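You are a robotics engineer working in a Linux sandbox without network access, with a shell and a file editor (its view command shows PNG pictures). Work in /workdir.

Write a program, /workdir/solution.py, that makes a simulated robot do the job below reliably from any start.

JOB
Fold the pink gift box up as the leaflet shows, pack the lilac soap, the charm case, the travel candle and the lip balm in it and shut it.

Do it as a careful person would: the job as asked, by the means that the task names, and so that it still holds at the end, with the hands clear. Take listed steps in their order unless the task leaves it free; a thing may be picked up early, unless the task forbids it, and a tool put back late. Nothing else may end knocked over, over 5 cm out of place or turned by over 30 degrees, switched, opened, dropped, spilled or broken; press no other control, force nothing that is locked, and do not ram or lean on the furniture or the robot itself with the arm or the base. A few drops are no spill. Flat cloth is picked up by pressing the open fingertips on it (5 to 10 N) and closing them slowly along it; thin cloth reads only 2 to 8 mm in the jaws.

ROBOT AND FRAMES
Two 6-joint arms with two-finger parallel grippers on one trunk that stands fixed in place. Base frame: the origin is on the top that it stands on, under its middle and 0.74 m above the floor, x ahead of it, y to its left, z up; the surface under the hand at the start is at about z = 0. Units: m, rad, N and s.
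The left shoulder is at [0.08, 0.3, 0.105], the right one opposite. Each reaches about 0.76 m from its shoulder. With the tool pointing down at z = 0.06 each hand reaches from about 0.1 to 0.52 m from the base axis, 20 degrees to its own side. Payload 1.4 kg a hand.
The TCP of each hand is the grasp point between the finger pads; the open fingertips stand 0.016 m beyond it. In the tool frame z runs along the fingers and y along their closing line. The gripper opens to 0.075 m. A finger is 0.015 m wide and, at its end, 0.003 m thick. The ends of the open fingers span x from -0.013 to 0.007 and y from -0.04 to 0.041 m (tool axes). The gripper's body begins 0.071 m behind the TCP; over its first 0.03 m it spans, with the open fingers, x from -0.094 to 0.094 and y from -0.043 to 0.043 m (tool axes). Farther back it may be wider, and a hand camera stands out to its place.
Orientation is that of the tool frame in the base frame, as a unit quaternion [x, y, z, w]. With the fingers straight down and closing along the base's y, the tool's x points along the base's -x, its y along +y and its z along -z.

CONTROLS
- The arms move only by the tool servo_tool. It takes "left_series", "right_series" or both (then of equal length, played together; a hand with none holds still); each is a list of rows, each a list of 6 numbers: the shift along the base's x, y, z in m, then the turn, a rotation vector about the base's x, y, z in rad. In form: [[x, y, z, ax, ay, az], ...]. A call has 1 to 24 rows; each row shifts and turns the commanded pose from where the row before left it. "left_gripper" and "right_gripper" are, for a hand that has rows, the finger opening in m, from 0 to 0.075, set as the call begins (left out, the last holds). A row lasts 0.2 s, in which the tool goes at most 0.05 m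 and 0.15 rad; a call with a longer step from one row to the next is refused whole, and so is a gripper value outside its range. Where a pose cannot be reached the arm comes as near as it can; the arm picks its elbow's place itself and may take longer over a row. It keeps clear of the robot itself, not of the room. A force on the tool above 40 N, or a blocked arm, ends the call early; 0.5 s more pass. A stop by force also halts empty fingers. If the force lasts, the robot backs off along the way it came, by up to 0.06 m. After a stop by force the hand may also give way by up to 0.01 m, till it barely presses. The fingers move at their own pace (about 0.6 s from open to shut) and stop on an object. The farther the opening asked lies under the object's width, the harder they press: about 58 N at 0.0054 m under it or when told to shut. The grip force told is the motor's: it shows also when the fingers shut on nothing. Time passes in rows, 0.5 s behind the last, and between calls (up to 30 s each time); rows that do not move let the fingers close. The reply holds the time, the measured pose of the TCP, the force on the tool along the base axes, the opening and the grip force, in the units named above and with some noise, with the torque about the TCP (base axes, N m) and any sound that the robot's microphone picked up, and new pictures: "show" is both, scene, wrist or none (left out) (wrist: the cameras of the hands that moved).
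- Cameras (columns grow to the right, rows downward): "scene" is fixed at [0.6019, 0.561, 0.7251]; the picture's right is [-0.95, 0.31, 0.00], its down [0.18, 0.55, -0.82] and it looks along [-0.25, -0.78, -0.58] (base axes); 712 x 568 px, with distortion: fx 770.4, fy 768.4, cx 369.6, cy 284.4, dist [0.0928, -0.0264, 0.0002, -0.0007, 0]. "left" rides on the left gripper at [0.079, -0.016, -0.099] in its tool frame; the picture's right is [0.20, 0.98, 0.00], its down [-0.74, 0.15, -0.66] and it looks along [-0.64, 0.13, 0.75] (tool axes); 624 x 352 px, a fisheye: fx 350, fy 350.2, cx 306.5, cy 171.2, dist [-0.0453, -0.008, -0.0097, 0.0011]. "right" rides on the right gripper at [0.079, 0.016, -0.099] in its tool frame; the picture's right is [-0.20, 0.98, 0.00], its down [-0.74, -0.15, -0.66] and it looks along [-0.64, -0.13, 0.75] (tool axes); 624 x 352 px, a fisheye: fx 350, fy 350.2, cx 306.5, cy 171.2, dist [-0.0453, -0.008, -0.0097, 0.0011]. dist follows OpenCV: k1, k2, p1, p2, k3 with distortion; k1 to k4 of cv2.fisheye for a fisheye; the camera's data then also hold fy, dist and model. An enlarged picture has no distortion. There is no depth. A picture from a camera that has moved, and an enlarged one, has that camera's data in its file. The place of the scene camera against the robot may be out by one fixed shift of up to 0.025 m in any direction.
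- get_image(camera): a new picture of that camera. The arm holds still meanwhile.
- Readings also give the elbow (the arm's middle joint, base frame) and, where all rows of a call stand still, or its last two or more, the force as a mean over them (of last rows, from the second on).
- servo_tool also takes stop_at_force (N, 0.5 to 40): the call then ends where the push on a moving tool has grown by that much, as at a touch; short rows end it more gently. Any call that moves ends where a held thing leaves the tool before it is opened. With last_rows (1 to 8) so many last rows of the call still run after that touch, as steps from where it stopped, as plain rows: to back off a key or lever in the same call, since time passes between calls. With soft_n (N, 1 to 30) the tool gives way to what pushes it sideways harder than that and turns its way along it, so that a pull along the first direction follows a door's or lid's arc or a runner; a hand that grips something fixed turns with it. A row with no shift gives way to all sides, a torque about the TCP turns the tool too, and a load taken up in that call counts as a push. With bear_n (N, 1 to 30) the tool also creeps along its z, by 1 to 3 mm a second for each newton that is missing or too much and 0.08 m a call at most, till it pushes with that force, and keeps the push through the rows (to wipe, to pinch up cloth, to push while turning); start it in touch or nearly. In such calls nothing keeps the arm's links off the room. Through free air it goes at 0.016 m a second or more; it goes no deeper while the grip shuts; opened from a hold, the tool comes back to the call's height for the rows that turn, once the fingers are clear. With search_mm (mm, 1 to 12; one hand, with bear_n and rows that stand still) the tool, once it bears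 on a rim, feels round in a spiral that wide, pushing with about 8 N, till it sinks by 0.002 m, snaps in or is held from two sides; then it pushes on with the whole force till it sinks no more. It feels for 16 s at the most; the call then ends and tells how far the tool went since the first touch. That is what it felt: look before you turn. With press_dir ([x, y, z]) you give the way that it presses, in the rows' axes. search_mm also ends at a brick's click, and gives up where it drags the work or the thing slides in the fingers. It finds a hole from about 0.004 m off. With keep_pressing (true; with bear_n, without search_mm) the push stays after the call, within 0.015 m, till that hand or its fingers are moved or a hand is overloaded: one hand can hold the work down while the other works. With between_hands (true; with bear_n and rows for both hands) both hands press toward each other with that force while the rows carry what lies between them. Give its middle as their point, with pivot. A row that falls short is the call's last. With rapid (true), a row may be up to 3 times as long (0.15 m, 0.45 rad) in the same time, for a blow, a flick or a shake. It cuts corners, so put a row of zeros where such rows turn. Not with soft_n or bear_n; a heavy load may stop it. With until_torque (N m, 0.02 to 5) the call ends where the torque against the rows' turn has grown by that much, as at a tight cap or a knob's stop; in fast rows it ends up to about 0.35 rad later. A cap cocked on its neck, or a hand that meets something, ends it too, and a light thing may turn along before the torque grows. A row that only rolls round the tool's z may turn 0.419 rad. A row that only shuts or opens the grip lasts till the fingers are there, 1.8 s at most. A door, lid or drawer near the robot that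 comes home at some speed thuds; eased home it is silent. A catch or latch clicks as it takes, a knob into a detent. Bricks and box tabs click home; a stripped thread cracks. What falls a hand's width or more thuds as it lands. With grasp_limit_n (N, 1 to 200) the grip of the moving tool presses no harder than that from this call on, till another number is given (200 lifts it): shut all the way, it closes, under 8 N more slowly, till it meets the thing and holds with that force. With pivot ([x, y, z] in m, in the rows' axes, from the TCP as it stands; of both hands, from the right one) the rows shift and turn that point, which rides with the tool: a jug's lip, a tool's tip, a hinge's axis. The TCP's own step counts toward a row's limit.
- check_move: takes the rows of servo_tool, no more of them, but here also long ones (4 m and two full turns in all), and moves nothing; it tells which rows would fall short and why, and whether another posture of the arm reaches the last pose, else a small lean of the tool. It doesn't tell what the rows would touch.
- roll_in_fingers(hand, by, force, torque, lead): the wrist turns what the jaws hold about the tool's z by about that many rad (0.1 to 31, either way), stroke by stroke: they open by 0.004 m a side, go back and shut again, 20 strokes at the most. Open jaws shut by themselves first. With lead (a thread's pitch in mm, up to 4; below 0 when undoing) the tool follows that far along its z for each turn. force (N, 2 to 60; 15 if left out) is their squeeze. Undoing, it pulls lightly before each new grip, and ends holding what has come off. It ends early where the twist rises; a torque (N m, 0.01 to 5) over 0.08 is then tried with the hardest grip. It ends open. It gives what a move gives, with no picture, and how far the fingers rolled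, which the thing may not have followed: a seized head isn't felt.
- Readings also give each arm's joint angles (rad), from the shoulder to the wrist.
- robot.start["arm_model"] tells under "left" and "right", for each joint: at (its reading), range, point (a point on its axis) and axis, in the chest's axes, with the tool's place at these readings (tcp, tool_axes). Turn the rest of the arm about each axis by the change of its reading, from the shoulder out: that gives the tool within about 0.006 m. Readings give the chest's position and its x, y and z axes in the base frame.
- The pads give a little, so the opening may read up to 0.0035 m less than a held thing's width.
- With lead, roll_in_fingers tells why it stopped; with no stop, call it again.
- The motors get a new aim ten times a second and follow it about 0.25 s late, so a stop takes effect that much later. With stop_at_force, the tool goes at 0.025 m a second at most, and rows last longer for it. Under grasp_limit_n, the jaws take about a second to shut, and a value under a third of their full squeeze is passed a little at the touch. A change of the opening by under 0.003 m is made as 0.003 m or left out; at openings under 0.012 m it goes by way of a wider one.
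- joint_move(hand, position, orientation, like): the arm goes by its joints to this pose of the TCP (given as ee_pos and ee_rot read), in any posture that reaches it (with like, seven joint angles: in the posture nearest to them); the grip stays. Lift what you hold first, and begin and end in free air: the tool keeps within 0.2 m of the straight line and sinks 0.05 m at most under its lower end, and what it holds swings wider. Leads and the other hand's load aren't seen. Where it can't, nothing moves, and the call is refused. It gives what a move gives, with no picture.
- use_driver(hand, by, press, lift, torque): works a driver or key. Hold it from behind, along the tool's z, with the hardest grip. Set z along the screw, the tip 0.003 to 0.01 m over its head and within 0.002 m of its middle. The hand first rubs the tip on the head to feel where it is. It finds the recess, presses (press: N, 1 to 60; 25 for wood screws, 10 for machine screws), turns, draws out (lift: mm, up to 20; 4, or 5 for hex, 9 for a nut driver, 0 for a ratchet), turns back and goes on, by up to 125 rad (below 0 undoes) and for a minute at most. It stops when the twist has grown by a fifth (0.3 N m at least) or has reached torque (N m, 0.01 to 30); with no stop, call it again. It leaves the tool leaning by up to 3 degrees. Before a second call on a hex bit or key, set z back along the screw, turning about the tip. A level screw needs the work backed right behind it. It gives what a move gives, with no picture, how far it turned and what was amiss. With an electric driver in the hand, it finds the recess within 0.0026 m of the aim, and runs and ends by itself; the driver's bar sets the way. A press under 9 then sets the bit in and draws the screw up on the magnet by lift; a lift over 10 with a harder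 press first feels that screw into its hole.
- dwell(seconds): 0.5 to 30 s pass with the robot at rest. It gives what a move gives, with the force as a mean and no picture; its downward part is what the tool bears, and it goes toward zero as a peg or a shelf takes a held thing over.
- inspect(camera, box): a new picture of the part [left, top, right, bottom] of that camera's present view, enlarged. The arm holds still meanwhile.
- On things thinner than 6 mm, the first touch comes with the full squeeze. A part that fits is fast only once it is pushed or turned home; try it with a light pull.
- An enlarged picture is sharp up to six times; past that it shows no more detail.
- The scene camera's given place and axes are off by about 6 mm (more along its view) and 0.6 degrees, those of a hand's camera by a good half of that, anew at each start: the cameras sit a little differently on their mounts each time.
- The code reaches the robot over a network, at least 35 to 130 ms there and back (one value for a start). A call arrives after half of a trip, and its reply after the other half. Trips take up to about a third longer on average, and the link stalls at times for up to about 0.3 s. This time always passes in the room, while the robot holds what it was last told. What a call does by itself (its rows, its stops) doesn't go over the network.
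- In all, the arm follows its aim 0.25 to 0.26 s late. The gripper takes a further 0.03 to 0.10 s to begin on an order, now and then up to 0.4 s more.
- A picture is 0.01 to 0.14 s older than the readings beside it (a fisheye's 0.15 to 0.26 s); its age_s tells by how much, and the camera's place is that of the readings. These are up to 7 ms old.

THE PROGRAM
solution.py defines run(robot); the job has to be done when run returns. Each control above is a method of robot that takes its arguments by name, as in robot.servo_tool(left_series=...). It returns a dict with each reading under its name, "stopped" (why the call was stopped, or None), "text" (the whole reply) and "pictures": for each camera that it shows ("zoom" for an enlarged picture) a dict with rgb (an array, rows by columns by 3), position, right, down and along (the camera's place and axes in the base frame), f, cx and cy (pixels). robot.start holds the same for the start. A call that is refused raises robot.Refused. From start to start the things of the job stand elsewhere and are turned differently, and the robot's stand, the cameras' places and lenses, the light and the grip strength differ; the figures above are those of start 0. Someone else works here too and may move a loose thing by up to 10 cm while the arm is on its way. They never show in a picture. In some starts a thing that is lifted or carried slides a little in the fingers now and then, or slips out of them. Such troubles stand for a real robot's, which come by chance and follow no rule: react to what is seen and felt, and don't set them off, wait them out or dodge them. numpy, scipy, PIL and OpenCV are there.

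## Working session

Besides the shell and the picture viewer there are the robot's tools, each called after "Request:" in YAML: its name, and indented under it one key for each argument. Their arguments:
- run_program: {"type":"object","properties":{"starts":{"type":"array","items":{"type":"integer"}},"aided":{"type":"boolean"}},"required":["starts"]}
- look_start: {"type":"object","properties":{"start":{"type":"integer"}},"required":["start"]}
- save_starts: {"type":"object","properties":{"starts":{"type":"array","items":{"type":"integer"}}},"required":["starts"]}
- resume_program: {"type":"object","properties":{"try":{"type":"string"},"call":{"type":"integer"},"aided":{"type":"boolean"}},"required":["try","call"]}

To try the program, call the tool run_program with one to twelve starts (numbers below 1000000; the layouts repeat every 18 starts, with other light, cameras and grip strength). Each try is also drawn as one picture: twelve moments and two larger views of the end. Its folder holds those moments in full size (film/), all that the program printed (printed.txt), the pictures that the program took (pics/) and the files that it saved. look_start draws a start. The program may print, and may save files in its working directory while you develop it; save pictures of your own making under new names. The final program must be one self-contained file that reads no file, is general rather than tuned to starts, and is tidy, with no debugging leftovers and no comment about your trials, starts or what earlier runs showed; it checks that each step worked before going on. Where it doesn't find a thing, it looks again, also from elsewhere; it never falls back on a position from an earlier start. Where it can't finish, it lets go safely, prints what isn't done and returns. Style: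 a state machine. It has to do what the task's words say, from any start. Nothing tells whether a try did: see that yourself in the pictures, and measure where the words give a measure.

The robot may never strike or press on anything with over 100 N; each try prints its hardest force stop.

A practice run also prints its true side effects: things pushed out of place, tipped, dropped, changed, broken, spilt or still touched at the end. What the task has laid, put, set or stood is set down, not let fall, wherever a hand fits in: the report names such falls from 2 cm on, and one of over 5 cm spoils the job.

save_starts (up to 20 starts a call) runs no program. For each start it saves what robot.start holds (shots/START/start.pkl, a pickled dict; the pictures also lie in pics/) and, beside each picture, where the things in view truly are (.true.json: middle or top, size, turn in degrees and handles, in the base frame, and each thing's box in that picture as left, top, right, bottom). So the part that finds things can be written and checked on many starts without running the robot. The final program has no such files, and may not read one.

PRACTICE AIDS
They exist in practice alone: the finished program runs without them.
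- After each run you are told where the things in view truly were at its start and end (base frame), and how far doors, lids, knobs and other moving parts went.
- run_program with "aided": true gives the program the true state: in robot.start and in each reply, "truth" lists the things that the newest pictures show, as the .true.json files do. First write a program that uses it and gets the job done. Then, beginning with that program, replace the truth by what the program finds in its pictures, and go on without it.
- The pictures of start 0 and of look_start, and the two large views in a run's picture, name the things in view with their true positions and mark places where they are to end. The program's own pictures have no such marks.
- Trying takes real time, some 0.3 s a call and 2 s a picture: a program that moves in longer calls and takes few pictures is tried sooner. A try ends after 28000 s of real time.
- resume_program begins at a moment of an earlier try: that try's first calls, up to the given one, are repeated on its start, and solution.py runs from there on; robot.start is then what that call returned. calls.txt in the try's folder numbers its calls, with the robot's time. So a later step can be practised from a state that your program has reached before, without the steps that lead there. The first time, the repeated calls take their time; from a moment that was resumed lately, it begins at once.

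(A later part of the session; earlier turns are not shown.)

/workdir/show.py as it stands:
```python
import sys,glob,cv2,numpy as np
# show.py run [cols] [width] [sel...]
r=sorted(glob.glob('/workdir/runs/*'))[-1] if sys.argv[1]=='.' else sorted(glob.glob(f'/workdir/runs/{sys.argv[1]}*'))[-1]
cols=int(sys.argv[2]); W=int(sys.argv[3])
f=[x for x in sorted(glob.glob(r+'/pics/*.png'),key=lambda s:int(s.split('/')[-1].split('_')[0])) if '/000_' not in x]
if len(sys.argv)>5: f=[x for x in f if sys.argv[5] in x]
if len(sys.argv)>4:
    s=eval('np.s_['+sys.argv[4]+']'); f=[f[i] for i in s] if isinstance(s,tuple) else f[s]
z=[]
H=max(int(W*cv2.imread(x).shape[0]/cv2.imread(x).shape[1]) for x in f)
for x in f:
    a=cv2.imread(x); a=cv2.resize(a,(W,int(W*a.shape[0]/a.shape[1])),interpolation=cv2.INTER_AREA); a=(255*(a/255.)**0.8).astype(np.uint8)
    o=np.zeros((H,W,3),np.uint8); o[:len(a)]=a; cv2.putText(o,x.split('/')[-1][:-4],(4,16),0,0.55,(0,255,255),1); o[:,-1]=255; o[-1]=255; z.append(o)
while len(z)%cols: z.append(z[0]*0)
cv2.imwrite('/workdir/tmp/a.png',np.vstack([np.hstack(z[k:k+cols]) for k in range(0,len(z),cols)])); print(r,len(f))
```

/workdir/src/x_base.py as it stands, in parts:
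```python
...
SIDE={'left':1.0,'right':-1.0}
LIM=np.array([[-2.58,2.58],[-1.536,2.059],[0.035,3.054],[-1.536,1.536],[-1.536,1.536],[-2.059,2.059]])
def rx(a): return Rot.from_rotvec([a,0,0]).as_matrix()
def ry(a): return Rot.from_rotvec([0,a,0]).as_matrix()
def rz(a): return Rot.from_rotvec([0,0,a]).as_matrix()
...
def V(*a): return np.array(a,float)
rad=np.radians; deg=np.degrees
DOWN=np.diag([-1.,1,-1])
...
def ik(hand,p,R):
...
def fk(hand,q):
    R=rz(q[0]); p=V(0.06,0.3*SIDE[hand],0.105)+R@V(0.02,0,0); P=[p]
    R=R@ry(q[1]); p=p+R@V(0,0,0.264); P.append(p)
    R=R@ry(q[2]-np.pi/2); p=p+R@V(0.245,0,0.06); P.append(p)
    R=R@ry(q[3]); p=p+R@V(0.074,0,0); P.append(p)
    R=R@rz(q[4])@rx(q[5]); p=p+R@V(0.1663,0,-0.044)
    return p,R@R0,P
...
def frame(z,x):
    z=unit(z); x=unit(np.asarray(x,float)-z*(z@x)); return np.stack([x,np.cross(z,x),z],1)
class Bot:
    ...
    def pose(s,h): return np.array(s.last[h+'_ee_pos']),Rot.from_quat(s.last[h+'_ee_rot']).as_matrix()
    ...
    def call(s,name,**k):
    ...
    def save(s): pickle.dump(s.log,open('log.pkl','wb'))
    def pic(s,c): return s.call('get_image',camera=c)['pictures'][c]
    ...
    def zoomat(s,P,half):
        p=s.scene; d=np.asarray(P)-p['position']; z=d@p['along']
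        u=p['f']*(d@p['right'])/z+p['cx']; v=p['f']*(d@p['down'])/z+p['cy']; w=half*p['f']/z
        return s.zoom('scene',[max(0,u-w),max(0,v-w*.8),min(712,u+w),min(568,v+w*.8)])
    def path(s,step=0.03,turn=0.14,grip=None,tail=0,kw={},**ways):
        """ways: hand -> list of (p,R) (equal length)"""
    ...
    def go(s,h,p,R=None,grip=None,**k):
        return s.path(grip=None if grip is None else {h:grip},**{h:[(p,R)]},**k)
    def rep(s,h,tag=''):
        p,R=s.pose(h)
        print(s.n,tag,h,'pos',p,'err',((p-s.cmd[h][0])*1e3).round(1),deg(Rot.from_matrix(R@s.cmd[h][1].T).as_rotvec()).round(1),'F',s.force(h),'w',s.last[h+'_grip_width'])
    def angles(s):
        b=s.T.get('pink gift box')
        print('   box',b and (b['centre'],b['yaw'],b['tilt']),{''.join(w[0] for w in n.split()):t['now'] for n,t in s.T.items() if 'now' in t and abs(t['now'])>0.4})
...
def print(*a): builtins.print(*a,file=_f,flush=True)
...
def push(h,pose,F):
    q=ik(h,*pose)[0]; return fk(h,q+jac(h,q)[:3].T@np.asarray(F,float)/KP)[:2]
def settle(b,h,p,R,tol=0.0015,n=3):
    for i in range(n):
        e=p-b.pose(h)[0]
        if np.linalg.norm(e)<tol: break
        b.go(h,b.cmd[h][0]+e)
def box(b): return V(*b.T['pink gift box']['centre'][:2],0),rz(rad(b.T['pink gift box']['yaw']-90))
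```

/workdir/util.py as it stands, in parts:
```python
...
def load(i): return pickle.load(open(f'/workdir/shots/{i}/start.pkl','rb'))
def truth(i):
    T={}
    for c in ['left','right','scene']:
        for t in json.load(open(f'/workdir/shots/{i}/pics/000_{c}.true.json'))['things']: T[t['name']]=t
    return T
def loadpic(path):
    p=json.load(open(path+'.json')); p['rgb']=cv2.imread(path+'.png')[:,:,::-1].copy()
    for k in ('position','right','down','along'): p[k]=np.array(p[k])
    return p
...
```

```bash
cd /workdir && sed -n 42,54p runs/020_start15/calls.txt | tr '\n' ';'; cat > exp/e14.py <<'E'
def run(robot):
    b=Bot(robot); b.scene=b.pic('scene'); h='left'; b.angles(); b.rep(h)
    p,R=b.pose(h)
    b.path(left=[(p,R),(p,R),(p-R[:,2]*0.05,R)],grip={h:0.075}); b.angles()
    b.call('dwell',seconds=2); b.angles()
    c,Y=box(b)
    RR=rz(rad(60))@ry(rad(-15))@DOWN
    hold=(c+Y@V(-0.04,-0.05,0.022),RR)
    b.path(left=[(c+Y@V(0.09,0.14,0.12),Y@DOWN)],right=[(hold[0]+V(0,0,0.04),RR)],step=0.045,grip={h:0.03})
    b.go('right',*push('right',hold,V(0,0,-12)),step=0.015); b.rep('right'); b.angles()
    c,Y=box(b)
    def E(ph,r=0.032,hh=0.04):
        S=Y@rx(rad(b.T['right side']['now']))   # side frame: y up the wall, z inward normal
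        M=S@ry(rad(-ph))
        return c+Y@V(0.0632,0.0915,0.0015)+M@V(r,hh,0), frame(-M[:,1],-M[:,0])
    a=lambda: b.T['right front ear']['now']
    b.path(left=[E(0,hh=0.08),E(0)]); settle(b,h,*E(0)); b.pic(h)
    for th in (45,90,120):
        p0=[E(t) for t in np.linspace(a(),th,int((th-a())/8)+2)]
        print([round(float(ik(h,*x)[1]),2) for x in p0[::3]])
        b.go(h,*p0[0],grip=0)
        b.path(left=p0); a1=a(); b.rep(h); b.angles()
        back=[E(t) for t in np.linspace(th,th*0.45,int(th/16)+2)]
        b.path(left=back,grip={h:0.05}); print(th,a1,a()); c,Y=box(b)
        b.go(h,*E(a()))
    b.go(h,b.cmd[h][0]+V(0,0,0.07)); b.angles()
    b.call('dwell',seconds=10); b.angles()
    b.zoomat(c+V(0,0.05,0.02),0.15)
    b.save()
E
./mk src/x_base.py exp/e14.py
```

```text
42 79.9 s dwell;43 82.3 s servo_tool;44 85.7 s servo_tool;45 88.3 s servo_tool;46 92.2 s servo_tool;47 95.0 s servo_tool;48 98.8 s servo_tool;49 101.9 s servo_tool;50 105.5 s servo_tool;51 114.1 s dwell;52 117.2 s servo_tool;53 122.8 s dwell;54 138.4 s dwell;
```

Request:
resume_program:
  try: "020_start15"
  call: 46
  aided: true

```text
start 15: the program ran to its end; ended at 139 s after 23 calls; force stops 0; side effects: pamper box is still touched; picture: runs/021_start15/film.png
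truly, at the start (base frame, m): pink gift box middle [0.198, 0.074, 0.002], turned 91.0 degrees; lilac soap middle [0.235, -0.197, 0.013], turned -100.0 degrees; pink gift box inside top [0.197, 0.074, 0.003], turned 91.0 degrees; charm case middle [0.198, -0.108, 0.015], turned -169.0 degrees; travel candle middle [0.369, 0.265, 0.014], turned 104.0 degrees; lip balm middle [0.21, 0.448, 0.012], turned -155.0 degrees; pink gift box right front ear middle [0.286, 0.189, 0.002], turned to -0.0 degrees (shut 90.0, open 0.0); pink gift box inner wall middle [0.336, 0.078, 0.002], turned to 0.0 degrees (shut 90.0, open 0.0); pink gift box right side middle [0.196, 0.187, 0.002], turned to 0.0 degrees (shut 90.0, open 0.0); pink gift box wall top middle [0.311, 0.077, 0.002], turned to -0.0 degrees (shut 90.0, open 0.0); pink gift box front wall middle [0.287, 0.076, 0.002], turned to -0.0 degrees (shut 90.0, open 0.0); pink gift box left front ear middle [0.291, -0.036, 0.002], turned to -0.0 degrees (shut 90.0, open 0.0); pink gift box right back ear middle [0.108, 0.185, 0.002], turned to 0.0 degrees (shut 90.0, open 0.0); pink gift box left side middle [0.201, -0.039, 0.002], turned to 0.0 degrees (shut 90.0, open 0.0); pink gift box back wall middle [0.11, 0.072, 0.002], turned to -0.0 degrees (shut 90.0, open 0.0); pink gift box left back ear middle [0.113, -0.041, 0.002], turned to 0.0 degrees (shut 90.0, open 0.0)
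truly, at the end (base frame, m): pink gift box middle [0.247, 0.096, 0.002], turned 74.0 degrees; lilac soap middle [0.235, -0.197, 0.013], turned -100.0 degrees; pink gift box inside top [0.246, 0.097, 0.003], turned 74.0 degrees; charm case middle [0.198, -0.108, 0.015], turned -169.0 degrees; travel candle middle [0.301, 0.545, 0.014], turned 104.0 degrees; lip balm middle [0.21, 0.448, 0.012], turned -155.0 degrees; pink gift box left side middle [0.215, -0.012, 0.002], turned to 1.1 degrees (shut 90.0, open 0.0); pink gift box left back ear middle [0.131, 0.013, 0.002], turned to 1.0 degrees (shut 90.0, open 0.0); pink gift box right front ear middle [0.344, 0.152, 0.032], turned to 60.1 degrees (shut 90.0, open 0.0); pink gift box back wall middle [0.163, 0.121, 0.002], turned to 0.1 degrees (shut 90.0, open 0.0); pink gift box right side middle [0.276, 0.194, 0.021], turned to 62.1 degrees (shut 90.0, open 0.0); pink gift box left lid wing middle [0.051, 0.047, 0.002], turned to 1.0 degrees (shut 90.0, open 0.0); pink gift box left front ear middle [0.302, -0.038, 0.002], turned to 1.1 degrees (shut 90.0, open 0.0); pink gift box front wall middle [0.332, 0.071, 0.002], turned to 0.9 degrees (shut 90.0, open 0.0); pink gift box wall top middle [0.356, 0.064, 0.002], turned to 1.2 degrees (shut 90.0, open 0.0); pink gift box lid middle [0.083, 0.145, 0.002], turned to -0.1 degrees (shut 90.0, open 0.0)
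truly, parts that move: pink gift box right front ear turns from 90 (shut) to 0 (open) degrees: -0 at the start, -3.1 to 121.9 on the way, 60.1 at the end; pink gift box inner wall turns from 90 (shut) to 0 (open) degrees: 0 at the start, 0 to 1.1 on the way, 1.1 at the end; pink gift box right side turns from 90 (shut) to 0 (open) degrees: 0 at the start, 0 to 131.5 on the way, 62.1 at the end; pink gift box wall top turns from 90 (shut) to 0 (open) degrees: -0 at the start, -0.1 to 1.6 on the way, 1.2 at the end; pink gift box front wall turns from 90 (shut) to 0 (open) degrees: -0 at the start, -0 to 2.6 on the way, 0.9 at the end; pink gift box left front ear turns from 90 (shut) to 0 (open) degrees: -0 at the start, -0 to 2.7 on the way, 1.1 at the end; pink gift box right back ear turns from 90 (shut) to 0 (open) degrees: 0 at the start, 0 to 1.2 on the way, 1.1 at the end; pink gift box left side turns from 90 (shut) to 0 (open) degrees: 0 at the start, 0 to 2 on the way, 1.1 at the end
```

```bash
cd /workdir && ./out 170; python3 show.py . 3 520 1:
```

```text
   box ([0.244, 0.108, 0.011], 78.0, 5) {'rs': 131.5, 'rfe': -3.1, 'fw': 2.4, 'wt': 1.6, 'rbe': 1.2, 'iw': 1.1, 'bw': -1.0, 'ls': 1.2, 'lfe': 2.6}
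1  left pos [0.2835 0.1585 0.0362] err [0. 0. 0.] [0. 0. 0.] F [-1.3  1.   0.9] w 0.0021
   box ([0.242, 0.096, 0.002], 77.0, 0) {'rs': 67.4, 'rfe': -1.2, 'fw': 1.0, 'wt': 1.3, 'rbe': 1.2, 'iw': 1.1, 'ls': 1.2, 'lfe': 1.2, 'lbe': 1.0}
   box ([0.242, 0.096, 0.002], 77.0, 0) {'rs': 67.4, 'rfe': -1.2, 'fw': 1.0, 'wt': 1.3, 'rbe': 1.2, 'iw': 1.1, 'ls': 1.2, 'lfe': 1.2, 'lbe': 1.0}
5  right pos [0.1836 0.0429 0.0235] err [ 0.2  9.1 29.7] [ 3.1 -1.1 -0.4] F [-0.2 -1.4 15.4] w 0.0
   box ([0.242, 0.096, 0.002], 77.0, 0) {'rs': 67.4, 'rfe': -1.2, 'fw': 1.0, 'wt': 1.3, 'rbe': 1.2, 'iw': 1.1, 'ls': 1.2, 'lfe': 1.2, 'lbe': 1.0, 'llw': 1.1}
[0.52, 0.52, 0.54]
10  left pos [0.343  0.1577 0.0496] err [-2.  -2.8  2.5] [-0.3  0.2  1. ] F [ 0.5 -1.1  4.8] w 0.0021
   box ([0.243, 0.096, 0.002], 76.0, 0) {'rs': 66.0, 'rfe': 47.3, 'fw': 0.9, 'wt': 1.3, 'rbe': 1.2, 'iw': 1.1, 'ls': 1.2, 'lfe': 1.2, 'lbe': 1.0, 'llw': 1.1}
45 47.3 20.4
[0.51, 0.52, 0.55, 0.57]
14  left pos [0.3202 0.1588 0.0547] err [-3.1  1.9  3.6] [-0.5  0.1  1.5] F [-0.5 -0.7  4.2] w 0.0021
   box ([0.244, 0.097, 0.002], 76.0, 0) {'rs': 63.6, 'rfe': 92.2, 'fw': 0.9, 'wt': 1.2, 'rbe': 1.2, 'iw': 1.1, 'ls': 1.1, 'lfe': 1.2, 'lbe': 1.0, 'llw': 1.1}
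90 92.2 44.3
[0.52, 0.54, 0.57, 0.26]
18  left pos [0.3156 0.1688 0.0492] err [ 5.7  2.7 -0.2] [-0.3 -1.7  0.9] F [ 0.1  0.4 -1.1] w 0.0021
   box ([0.247, 0.096, 0.002], 74.0, 0) {'rs': 62.1, 'rfe': 121.9, 'fw': 0.9, 'wt': 1.2, 'rbe': 1.1, 'iw': 1.1, 'ls': 1.1, 'lfe': 1.2, 'lbe': 1.0, 'llw': 1.1}
120 121.9 60.2
   box ([0.247, 0.096, 0.002], 74.0, 0) {'rs': 62.1, 'rfe': 60.1, 'fw': 0.9, 'wt': 1.2, 'rbe': 1.1, 'iw': 1.1, 'ls': 1.1, 'lfe': 1.1, 'lbe': 1.0, 'llw': 1.0}
   box ([0.247, 0.096, 0.002], 74.0, 0) {'rs': 62.1, 'rfe': 60.1, 'fw': 0.9, 'wt': 1.2, 'rbe': 1.1, 'iw': 1.1, 'ls': 1.1, 'lfe': 1.1, 'lbe': 1.0, 'llw': 1.0}
/workdir/runs/021_start15 2
```

```bash
cd /workdir
cat > tmp/t.py <<'E'
import sys; sys.path.insert(0,'/workdir')
from util import *
np.set_printoptions(precision=2,suppress=True,linewidth=200)
out=[]
for i in range(18):
    row=[]
    for c in ('scene','left','right'):
        p=loadpic(f'/workdir/shots/{i}/pics/000_{c}'); im=cv2.GaussianBlur(p['rgb'].astype(np.float32),(0,0),1)
        L=np.log(im+4); a=L[...,0]-L[...,1]; b=L[...,2]-L[...,1]
        H=np.zeros((160,170,3)); N=np.zeros((160,170))
        x=np.clip(((a+0.6)*120).astype(int),0,169); y=np.clip(((0.55-b)*110).astype(int),0,159)
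        np.add.at(H,(y,x),im); np.add.at(N,(y,x),1)
        o=H/np.maximum(N,1)[...,None]; w=np.clip(np.log(N+1)/5,0,1)[...,None]; o=(o*w+255*(1-w)).astype(np.uint8)[:,:,::-1].copy()
        o[60,:]=200; o[:,72]=200; o[-1]=0;o[:,-1]=0; cv2.putText(o,f'{i}{c[0]}',(2,12),0,0.4,(0,0,0)); row.append(o)
    out.append(np.hstack(row))
cv2.imwrite('/workdir/tmp/a.png',np.vstack([np.hstack(out[k:k+3]) for k in range(0,18,3)]))
E
python3 tmp/t.py
```

```text
(no output)
```

View /workdir/tmp/a.png

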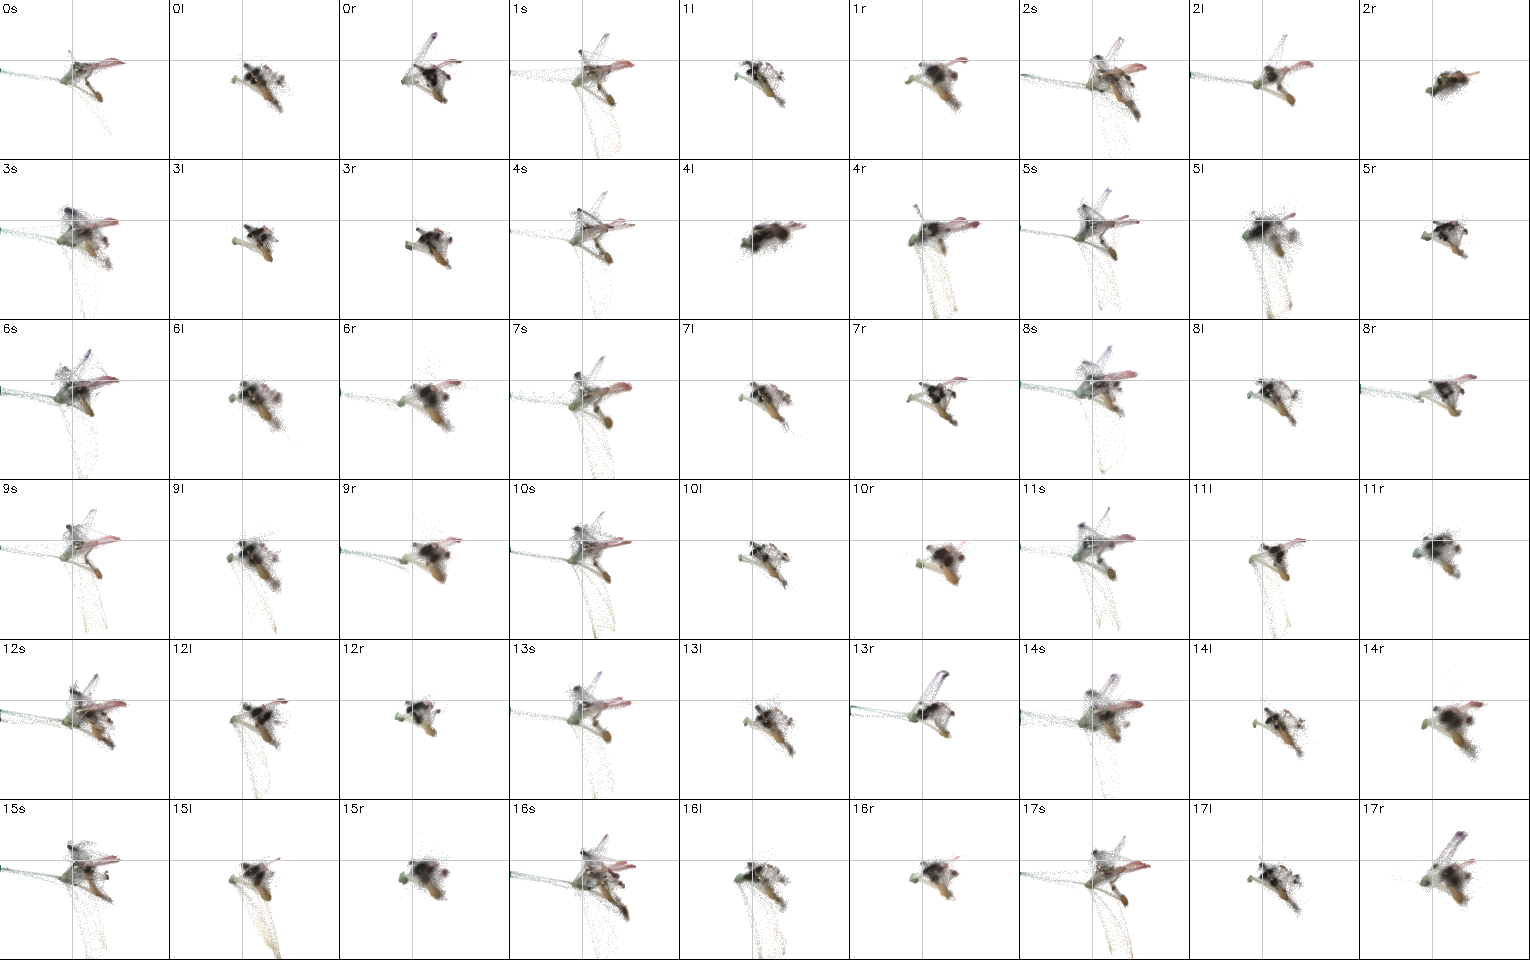

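```bash
cd /workdir && cat shots/15/pics/000_left.json | tr -d ' \n' | cut -c1-700; echo; cat > tmp/t2.py <<'E'
import os; os.chdir('/workdir/tmp')
exec(open('../src/x_base.py').read().split('import builtins')[0])
import sys; sys.path.insert(0,'..'); from util import load
for i in (0,1,15):
  s=load(i)
  for h in SIDE:
    p=s['pictures'][h]; R=Rot.from_quat(s[h+'_ee_rot']).as_matrix()
    print(i,h,R.T@(np.array(p['position'])-s[h+'_ee_pos']),R.T@p['along'],R.T@p['right'],p['f'],p['cx'],p['cy'])
print([k for k in p])
cp=V(0.079,-0.016,-0.099); al=V(-0.64,0.13,0.75); rt=V(0.2,0.98,0)
for q in [V(0,-0.35,1.55,1.45,0.7,1.57),V(0,-0.35,1.55,1.45,-0.7,1.57),V(0,-0.35,1.55,1.45,0.7,-1.57),V(0,-0.35,1.55,1.45,-0.7,-1.57),V(0,-0.4,1.35,1.48,0.6,-1.8),V(0,-0.4,1.35,1.48,-0.6,1.8),V(0,-0.4,1.35,1.48,0.6,1.8),V(0,-0.4,1.35,1.48,-0.6,-1.8)]:
    p,R,_=fk('left',q); c=p+R@cp; a=R@al; print(q,'tcp',p,'cam',c,'along',a,'right',R@rt,'hit',c-a*c[2]/a[2])
E
python3 tmp/t2.py
```

```text
{"position":[0.3205,0.2794,0.2129],"right":[-0.2051,0.9787,-0.0058],"down":[0.749,0.1607,0.6427],"along":[0.63,0.1275,-0.7661],"f":350.0,"cx":306.5,"cy":171.2,"fy":350.2,"dist":[-0.0453,-0.008,-0.0097,0.0011],"model":"fisheye","age_s":0.227}

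0 left [ 0.0794 -0.0172 -0.0985] [-0.6437  0.1348  0.7533] [ 0.2046  0.9788 -0.0003] 350.0 306.5 171.2
0 right [ 0.0793  0.0168 -0.0998] [-0.6429 -0.1331  0.7543] [-0.2016  0.9795  0.001 ] 350.0 306.5 171.2
1 left [ 0.0794 -0.0173 -0.0985] [-0.6441  0.1311  0.7536] [0.2008 0.9796 0.0013] 350.0 306.5 171.2
1 right [ 0.0796  0.016  -0.1003] [-0.6418 -0.1332  0.7552] [-0.2044  0.9789 -0.001 ] 350.0 306.5 171.2
15 left [ 0.0786 -0.0165 -0.0991] [-0.6427  0.131   0.7549] [0.2011 0.9795 0.0012] 350.0 306.5 171.2
15 right [ 0.0791  0.0153 -0.1001] [-0.6426 -0.1334  0.7545] [-0.2032  0.9792 -0.    ] 350.0 306.5 171.2
['position', 'right', 'down', 'along', 'f', 'cx', 'cy', 'fy', 'dist', 'model', 'age_s', 'rgb']
[ 0.   -0.35  1.55  1.45  0.7   1.57] tcp [0.2776 0.4408 0.3453] cam [0.2037 0.4374 0.4493] along [ 0.5804 -0.0063 -0.8075] right [0.8028 0.1536 0.5765] hit [0.5267 0.4339 0.    ]
[ 0.   -0.35  1.55  1.45 -0.7   1.57] tcp [0.3044 0.2265 0.2953] cam [0.2785 0.3507 0.3096] along [ 0.1912 -0.9726 -0.0807] right [0.9249 0.1536 0.3485] hit [ 1.0124 -3.3818  0.    ]
[ 0.   -0.35  1.55  1.45  0.7  -1.57] tcp [0.3044 0.3735 0.2953] cam [0.3067 0.2493 0.3247] along [-0.038   0.9727 -0.2033] right [-0.8035 -0.1524 -0.5758] hit [0.246 1.803 0.   ]
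[ 0.   -0.35  1.55  1.45 -0.7  -1.57] tcp [0.2776 0.1592 0.3453] cam [0.2319 0.1626 0.4644] along [ 0.3513  0.0064 -0.9304] right [-0.9247 -0.1524 -0.3495] hit [0.4073 0.1658 0.    ]
[ 0.   -0.4   1.35  1.48  0.6  -1.8 ] tcp [0.3029 0.3585 0.3677] cam [0.302  0.2421 0.4201] along [-0.0207  0.9135 -0.3925] right [-0.5344 -0.3445 -0.7721] hit [0.2798 1.2199 0.    ]
[ 0.   -0.4   1.35  1.48 -0.6   1.8 ] tcp [0.3029 0.2415 0.3677] cam [0.2811 0.3639 0.3967] along [ 0.1493 -0.9623 -0.2019] right [ 0.7469 -0.023   0.6648] hit [ 0.5743 -1.5265  0.    ]
[ 0.   -0.4   1.35  1.48  0.6   1.8 ] tcp [0.2713 0.4293 0.4043] cam [0.19   0.4399 0.5022] along [ 0.6307 -0.1153 -0.7602] right [ 0.7675 -0.023   0.641 ] hit [0.6067 0.3637 0.    ]
[ 0.   -0.4   1.35  1.48 -0.6  -1.8 ] tcp [0.2713 0.1707 0.4043] cam [0.2163 0.1661 0.5195] along [ 0.4172  0.0665 -0.9003] right [-0.8423 -0.3445 -0.4151] hit [0.457  0.2045 0.    ]
```

```bash
cd /workdir && cat >> src/x_base.py <<'E'
def jmove(b,grip=None,tail=0,**Q):
    q0={h:ik(h,*b.cmd[h])[0] for h in Q}
    n=max(1,int(np.ceil(max(np.abs(Q[h]-q0[h]).sum() for h in Q)/0.25)))
    return b.path(step=0.048,grip=grip,tail=tail,**{h:[fk(h,q0[h]+(Q[h]-q0[h])*t)[:2] for t in np.linspace(0,1,n+1)[1:]] for h in Q})
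def mir(h,q): s=SIDE[h]; return V(*q)*V(s,1,1,1,s,s)
E
cat > exp/e15.py <<'E'
def run(robot):
    b=Bot(robot); c,Y=box(b); m=c+Y@V(-0.02,0,0); rng=np.random.default_rng(1)
    for q1 in (-0.1,0.6,1.3):
        jmove(b,grip={h:0 for h in SIDE},tail=1,**{h:mir(h,(q1,-0.35,1.55,1.45,-0.7,-1.57)) for h in SIDE})
        for h in SIDE: b.pic(h)
    b.pic('scene')
    for h in SIDE:
        Q=[]
        while len(Q)<7:
            q=LIM[:,0]+0.12+rng.random(6)*(LIM[:,1]-LIM[:,0]-0.24); q[0]=-SIDE[h]*rng.uniform(-0.2,1.2); q[1]=rng.uniform(-0.4,1)
            p,R,P=fk(h,q); cam=p+R@V(0.079,0,-0.099); a=R@V(-0.5,0,0.87)
            if a[2]>-0.6 or not 0.07<p[2]<0.16 or R[2,2]>-0.4 or p[0]<0.19 or cam[0]<0.17 or P[3][0]<0.17: continue
            if np.linalg.norm(cam-a*cam[2]/a[2]-m)<0.07: Q.append(q)
        Q.sort(key=lambda q:q[5]*SIDE[h])
        for q in Q:
            jmove(b,tail=1,**{h:q}); b.pic(h)
        if h=='left': jmove(b,**{h:mir(h,(0.8,-0.35,1.55,1.45,0,1.2))})
    b.save()
E
./mk src/x_base.py exp/e15.py
```

```text
(no output)
```

Request:
run_program:
  starts: [21,33,34]
  aided: true

```text
start 21: the program ran to its end; ended at 63 s after 41 calls; force stops 0; side effects: none; picture: runs/022_start21/film.png
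truly, at the start (base frame, m): pink gift box middle [0.201, 0.117, 0.002], turned 85.0 degrees; lilac soap middle [0.158, -0.16, 0.013], turned 19.0 degrees; pink gift box inside top [0.199, 0.117, 0.003], turned 85.0 degrees; charm case middle [0.272, -0.081, 0.015], turned 136.0 degrees; travel candle middle [0.207, 0.445, 0.014], turned -177.0 degrees; lip balm middle [0.307, 0.373, 0.012], turned 30.0 degrees; pink gift box right front ear middle [0.301, 0.221, 0.002], turned to -0.0 degrees (shut 90.0, open 0.0); pink gift box right side middle [0.211, 0.229, 0.002], turned to 0.0 degrees (shut 90.0, open 0.0); pink gift box inner wall middle [0.338, 0.104, 0.002], turned to 0.0 degrees (shut 90.0, open 0.0); pink gift box wall top middle [0.313, 0.106, 0.002], turned to -0.0 degrees (shut 90.0, open 0.0); pink gift box front wall middle [0.289, 0.109, 0.002], turned to -0.0 degrees (shut 90.0, open 0.0); pink gift box right back ear middle [0.124, 0.237, 0.002], turned to 0.0 degrees (shut 90.0, open 0.0); pink gift box left front ear middle [0.281, -0.004, 0.002], turned to -0.0 degrees (shut 90.0, open 0.0); pink gift box back wall middle [0.113, 0.125, 0.002], turned to -0.0 degrees (shut 90.0, open 0.0); pink gift box left side middle [0.191, 0.004, 0.002], turned to 0.0 degrees (shut 90.0, open 0.0); pink gift box right lid wing middle [0.037, 0.235, 0.002], turned to 0.0 degrees (shut 90.0, open 0.0)
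truly, at the end (base frame, m): pink gift box middle [0.201, 0.117, 0.002], turned 85.0 degrees; lilac soap middle [0.158, -0.16, 0.013], turned 19.0 degrees; pink gift box inside top [0.199, 0.117, 0.003], turned 85.0 degrees; charm case middle [0.272, -0.081, 0.015], turned 136.0 degrees; travel candle middle [0.207, 0.445, 0.014], turned -177.0 degrees; lip balm middle [0.307, 0.373, 0.012], turned 30.0 degrees; pink gift box left front ear middle [0.281, -0.004, 0.002], turned to -0.0 degrees (shut 90.0, open 0.0); pink gift box left side middle [0.191, 0.004, 0.002], turned to 0.0 degrees (shut 90.0, open 0.0); pink gift box left back ear middle [0.103, 0.012, 0.002], turned to 0.0 degrees (shut 90.0, open 0.0); pink gift box front wall middle [0.289, 0.109, 0.002], turned to -0.0 degrees (shut 90.0, open 0.0); pink gift box wall top middle [0.313, 0.106, 0.002], turned to -0.0 degrees (shut 90.0, open 0.0); pink gift box inner wall middle [0.338, 0.104, 0.002], turned to 0.0 degrees (shut 90.0, open 0.0); pink gift box back wall middle [0.113, 0.125, 0.002], turned to -0.0 degrees (shut 90.0, open 0.0); pink gift box left lid wing middle [0.018, 0.03, 0.002], turned to 0.0 degrees (shut 90.0, open 0.0); pink gift box right front ear middle [0.301, 0.221, 0.002], turned to -0.0 degrees (shut 90.0, open 0.0); pink gift box right side middle [0.211, 0.229, 0.002], turned to 0.0 degrees (shut 90.0, open 0.0)
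truly, parts that move: pink gift box right front ear turns from 90 (shut) to 0 (open) degrees: -0 at the start, -0 to -0 on the way, -0 at the end; pink gift box right side turns from 90 (shut) to 0 (open) degrees: 0 at the start, 0 to 0 on the way, 0 at the end; pink gift box inner wall turns from 90 (shut) to 0 (open) degrees: 0 at the start, 0 to 0 on the way, 0 at the end; pink gift box wall top turns from 90 (shut) to 0 (open) degrees: -0 at the start, -0 to -0 on the way, -0 at the end; pink gift box front wall turns from 90 (shut) to 0 (open) degrees: -0 at the start, -0 to -0 on the way, -0 at the end; pink gift box right back ear turns from 90 (shut) to 0 (open) degrees: 0 at the start, 0 to 0 on the way, 0 at the end; pink gift box left front ear turns from 90 (shut) to 0 (open) degrees: -0 at the start, -0 to -0 on the way, -0 at the end; pink gift box back wall turns from 90 (shut) to 0 (open) degrees: -0 at the start, -0 to -0 on the way, -0 at the end

start 33: the program ran to its end; ended at 62 s after 42 calls; force stops 0; side effects: none; picture: runs/022_start33/film.png
truly, at the start (base frame, m): pink gift box middle [0.198, 0.074, 0.002], turned 91.0 degrees; lilac soap middle [0.235, -0.197, 0.013], turned -100.0 degrees; pink gift box inside top [0.197, 0.074, 0.003], turned 91.0 degrees; charm case middle [0.198, -0.108, 0.015], turned -169.0 degrees; travel candle middle [0.369, 0.265, 0.014], turned 104.0 degrees; lip balm middle [0.21, 0.448, 0.012], turned -155.0 degrees; pink gift box right front ear middle [0.286, 0.189, 0.002], turned to -0.0 degrees (shut 90.0, open 0.0); pink gift box inner wall middle [0.336, 0.078, 0.002], turned to 0.0 degrees (shut 90.0, open 0.0); pink gift box right side middle [0.196, 0.187,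 0.002], turned to 0.0 degrees (shut 90.0, open 0.0); pink gift box wall top middle [0.311, 0.077, 0.002], turned to -0.0 degrees (shut 90.0, open 0.0); pink gift box front wall middle [0.287, 0.076, 0.002], turned to -0.0 degrees (shut 90.0, open 0.0); pink gift box left front ear middle [0.291, -0.036, 0.002], turned to -0.0 degrees (shut 90.0, open 0.0); pink gift box right back ear middle [0.108, 0.185, 0.002], turned to 0.0 degrees (shut 90.0, open 0.0); pink gift box left side middle [0.201, -0.039, 0.002], turned to 0.0 degrees (shut 90.0, open 0.0); pink gift box back wall middle [0.11, 0.072, 0.002], turned to -0.0 degrees (shut 90.0, open 0.0); pink gift box left back ear middle [0.113, -0.041, 0.002], turned to 0.0 degrees (shut 90.0, open 0.0)
truly, at the end (base frame, m): pink gift box middle [0.198, 0.074, 0.002], turned 91.0 degrees; lilac soap middle [0.235, -0.197, 0.013], turned -100.0 degrees; pink gift box inside top [0.197, 0.074, 0.003], turned 91.0 degrees; charm case middle [0.198, -0.108, 0.015], turned -169.0 degrees; travel candle middle [0.369, 0.265, 0.014], turned 104.0 degrees; lip balm middle [0.21, 0.448, 0.012], turned -155.0 degrees; pink gift box left front ear middle [0.291, -0.036, 0.002], turned to -0.0 degrees (shut 90.0, open 0.0); pink gift box left side middle [0.201, -0.039, 0.002], turned to 0.0 degrees (shut 90.0, open 0.0); pink gift box front wall middle [0.287, 0.076, 0.002], turned to -0.0 degrees (shut 90.0, open 0.0); pink gift box left back ear middle [0.113, -0.041, 0.002], turned to 0.0 degrees (shut 90.0, open 0.0); pink gift box wall top middle [0.311, 0.077, 0.002], turned to -0.0 degrees (shut 90.0, open 0.0); pink gift box inner wall middle [0.336, 0.078, 0.002], turned to 0.0 degrees (shut 90.0, open 0.0);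 pink gift box back wall middle [0.11, 0.072, 0.002], turned to -0.0 degrees (shut 90.0, open 0.0); pink gift box left lid wing middle [0.027, -0.033, 0.002], turned to 0.0 degrees (shut 90.0, open 0.0); pink gift box right front ear middle [0.286, 0.189, 0.002], turned to -0.0 degrees (shut 90.0, open 0.0); pink gift box right side middle [0.196, 0.187, 0.002], turned to 0.0 degrees (shut 90.0, open 0.0)
truly, parts that move: pink gift box right front ear turns from 90 (shut) to 0 (open) degrees: -0 at the start, -0 to -0 on the way, -0 at the end; pink gift box inner wall turns from 90 (shut) to 0 (open) degrees: 0 at the start, 0 to 0 on the way, 0 at the end; pink gift box right side turns from 90 (shut) to 0 (open) degrees: 0 at the start, 0 to 0 on the way, 0 at the end; pink gift box wall top turns from 90 (shut) to 0 (open) degrees: -0 at the start, -0 to -0 on the way, -0 at the end; pink gift box front wall turns from 90 (shut) to 0 (open) degrees: -0 at the start, -0 to -0 on the way, -0 at the end; pink gift box left front ear turns from 90 (shut) to 0 (open) degrees: -0 at the start, -0 to -0 on the way, -0 at the end; pink gift box right back ear turns from 90 (shut) to 0 (open) degrees: 0 at the start, 0 to 0 on the way, 0 at the end; pink gift box left side turns from 90 (shut) to 0 (open) degrees: 0 at the start, 0 to 0 on the way, 0 at the end

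start 34: the program ran to its end; ended at 51 s after 39 calls; force stops 0; side effects: none; picture: runs/022_start34/film.png
truly, at the start (base frame, m): pink gift box middle [0.178, 0.081, 0.002], turned -94.0 degrees; lilac soap middle [0.14, -0.135, 0.013], turned -19.0 degrees; pink gift box inside top [0.18, 0.081, 0.003], turned -94.0 degrees; charm case middle [0.292, -0.111, 0.015], turned 151.0 degrees; travel candle middle [0.274, 0.423, 0.014], turned 93.0 degrees; lip balm middle [0.162, 0.417, 0.012], turned 13.0 degrees; pink gift box right lid wing middle [0.344, -0.035, 0.002], turned to 0.0 degrees (shut 90.0, open 0.0); pink gift box right back ear middle [0.257, -0.039, 0.002], turned to 0.0 degrees (shut 90.0, open 0.0); pink gift box right side middle [0.17, -0.032, 0.002], turned to 0.0 degrees (shut 90.0, open 0.0); pink gift box lid flap middle [0.427, 0.062, 0.002], turned to -0.0 degrees (shut 90.0, open 0.0); pink gift box lid middle [0.349, 0.068, 0.002], turned to -0.0 degrees (shut 90.0, open 0.0); pink gift box back wall middle [0.266, 0.074, 0.002], turned to -0.0 degrees (shut 90.0, open 0.0); pink gift box right front ear middle [0.08, -0.025, 0.002], turned to -0.0 degrees (shut 90.0, open 0.0)
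truly, at the end (base frame, m): pink gift box middle [0.178, 0.081, 0.002], turned -94.0 degrees; lilac soap middle [0.14, -0.135, 0.013], turned -19.0 degrees; pink gift box inside top [0.18, 0.081, 0.003], turned -94.0 degrees; charm case middle [0.292, -0.111, 0.015], turned 151.0 degrees; travel candle middle [0.274, 0.423, 0.014], turned 93.0 degrees; lip balm middle [0.162, 0.417, 0.012], turned 13.0 degrees; pink gift box right back ear middle [0.257, -0.039, 0.002], turned to 0.0 degrees (shut 90.0, open 0.0); pink gift box right side middle [0.17, -0.032, 0.002], turned to 0.0 degrees (shut 90.0, open 0.0); pink gift box right lid wing middle [0.344, -0.035, 0.002], turned to 0.0 degrees (shut 90.0, open 0.0); pink gift box back wall middle [0.266, 0.074, 0.002], turned to -0.0 degrees (shut 90.0, open 0.0); pink gift box lid middle [0.349, 0.068, 0.002], turned to -0.0 degrees (shut 90.0, open 0.0); pink gift box right front ear middle [0.08, -0.025, 0.002], turned to -0.0 degrees (shut 90.0, open 0.0); pink gift box front wall middle [0.09, 0.087, 0.002], turned to -0.0 degrees (shut 90.0, open 0.0); pink gift box lid flap middle [0.427, 0.062, 0.002], turned to -0.0 degrees (shut 90.0, open 0.0); pink gift box wall top middle [0.065, 0.089, 0.002], turned to -0.0 degrees (shut 90.0, open 0.0); pink gift box left back ear middle [0.274, 0.187, 0.002], turned to 0.0 degrees (shut 90.0, open 0.0)
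truly, parts that move: pink gift box right lid wing turns from 90 (shut) to 0 (open) degrees: 0 at the start, 0 to 0 on the way, 0 at the end; pink gift box right back ear turns from 90 (shut) to 0 (open) degrees: 0 at the start, 0 to 0 on the way, 0 at the end; pink gift box right side turns from 90 (shut) to 0 (open) degrees: 0 at the start, 0 to 0 on the way, 0 at the end; pink gift box lid flap turns from 90 (shut) to 0 (open) degrees: -0 at the start, -0 to -0 on the way, -0 at the end; pink gift box lid turns from 90 (shut) to 0 (open) degrees: -0 at the start, -0 to -0 on the way, -0 at the end; pink gift box back wall turns from 90 (shut) to 0 (open) degrees: -0 at the start, -0 to -0 on the way, -0 at the end; pink gift box right front ear turns from 90 (shut) to 0 (open) degrees: -0 at the start, -0 to -0 on the way, -0 at the end; pink gift box left back ear turns from 90 (shut) to 0 (open) degrees: 0 at the start, 0 to 0 on the way, 0 at the end
```

```bash
cd /workdir && cat runs/02[2-4]*/out.txt | cut -c1-200; ls -ld --time-style=full-iso runs/02[2-4]*; python3 show.py . 4 400 :
```

```text
drwxr-xr-x 4 agent agent 4096 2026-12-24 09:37:42.527672742 +0000 runs/022_start21
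drwxr-xr-x 4 agent agent 4096 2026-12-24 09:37:42.447672739 +0000 runs/022_start33
drwxr-xr-x 4 agent agent 4096 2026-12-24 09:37:36.091672507 +0000 runs/022_start34
/workdir/runs/022_start34 21
```

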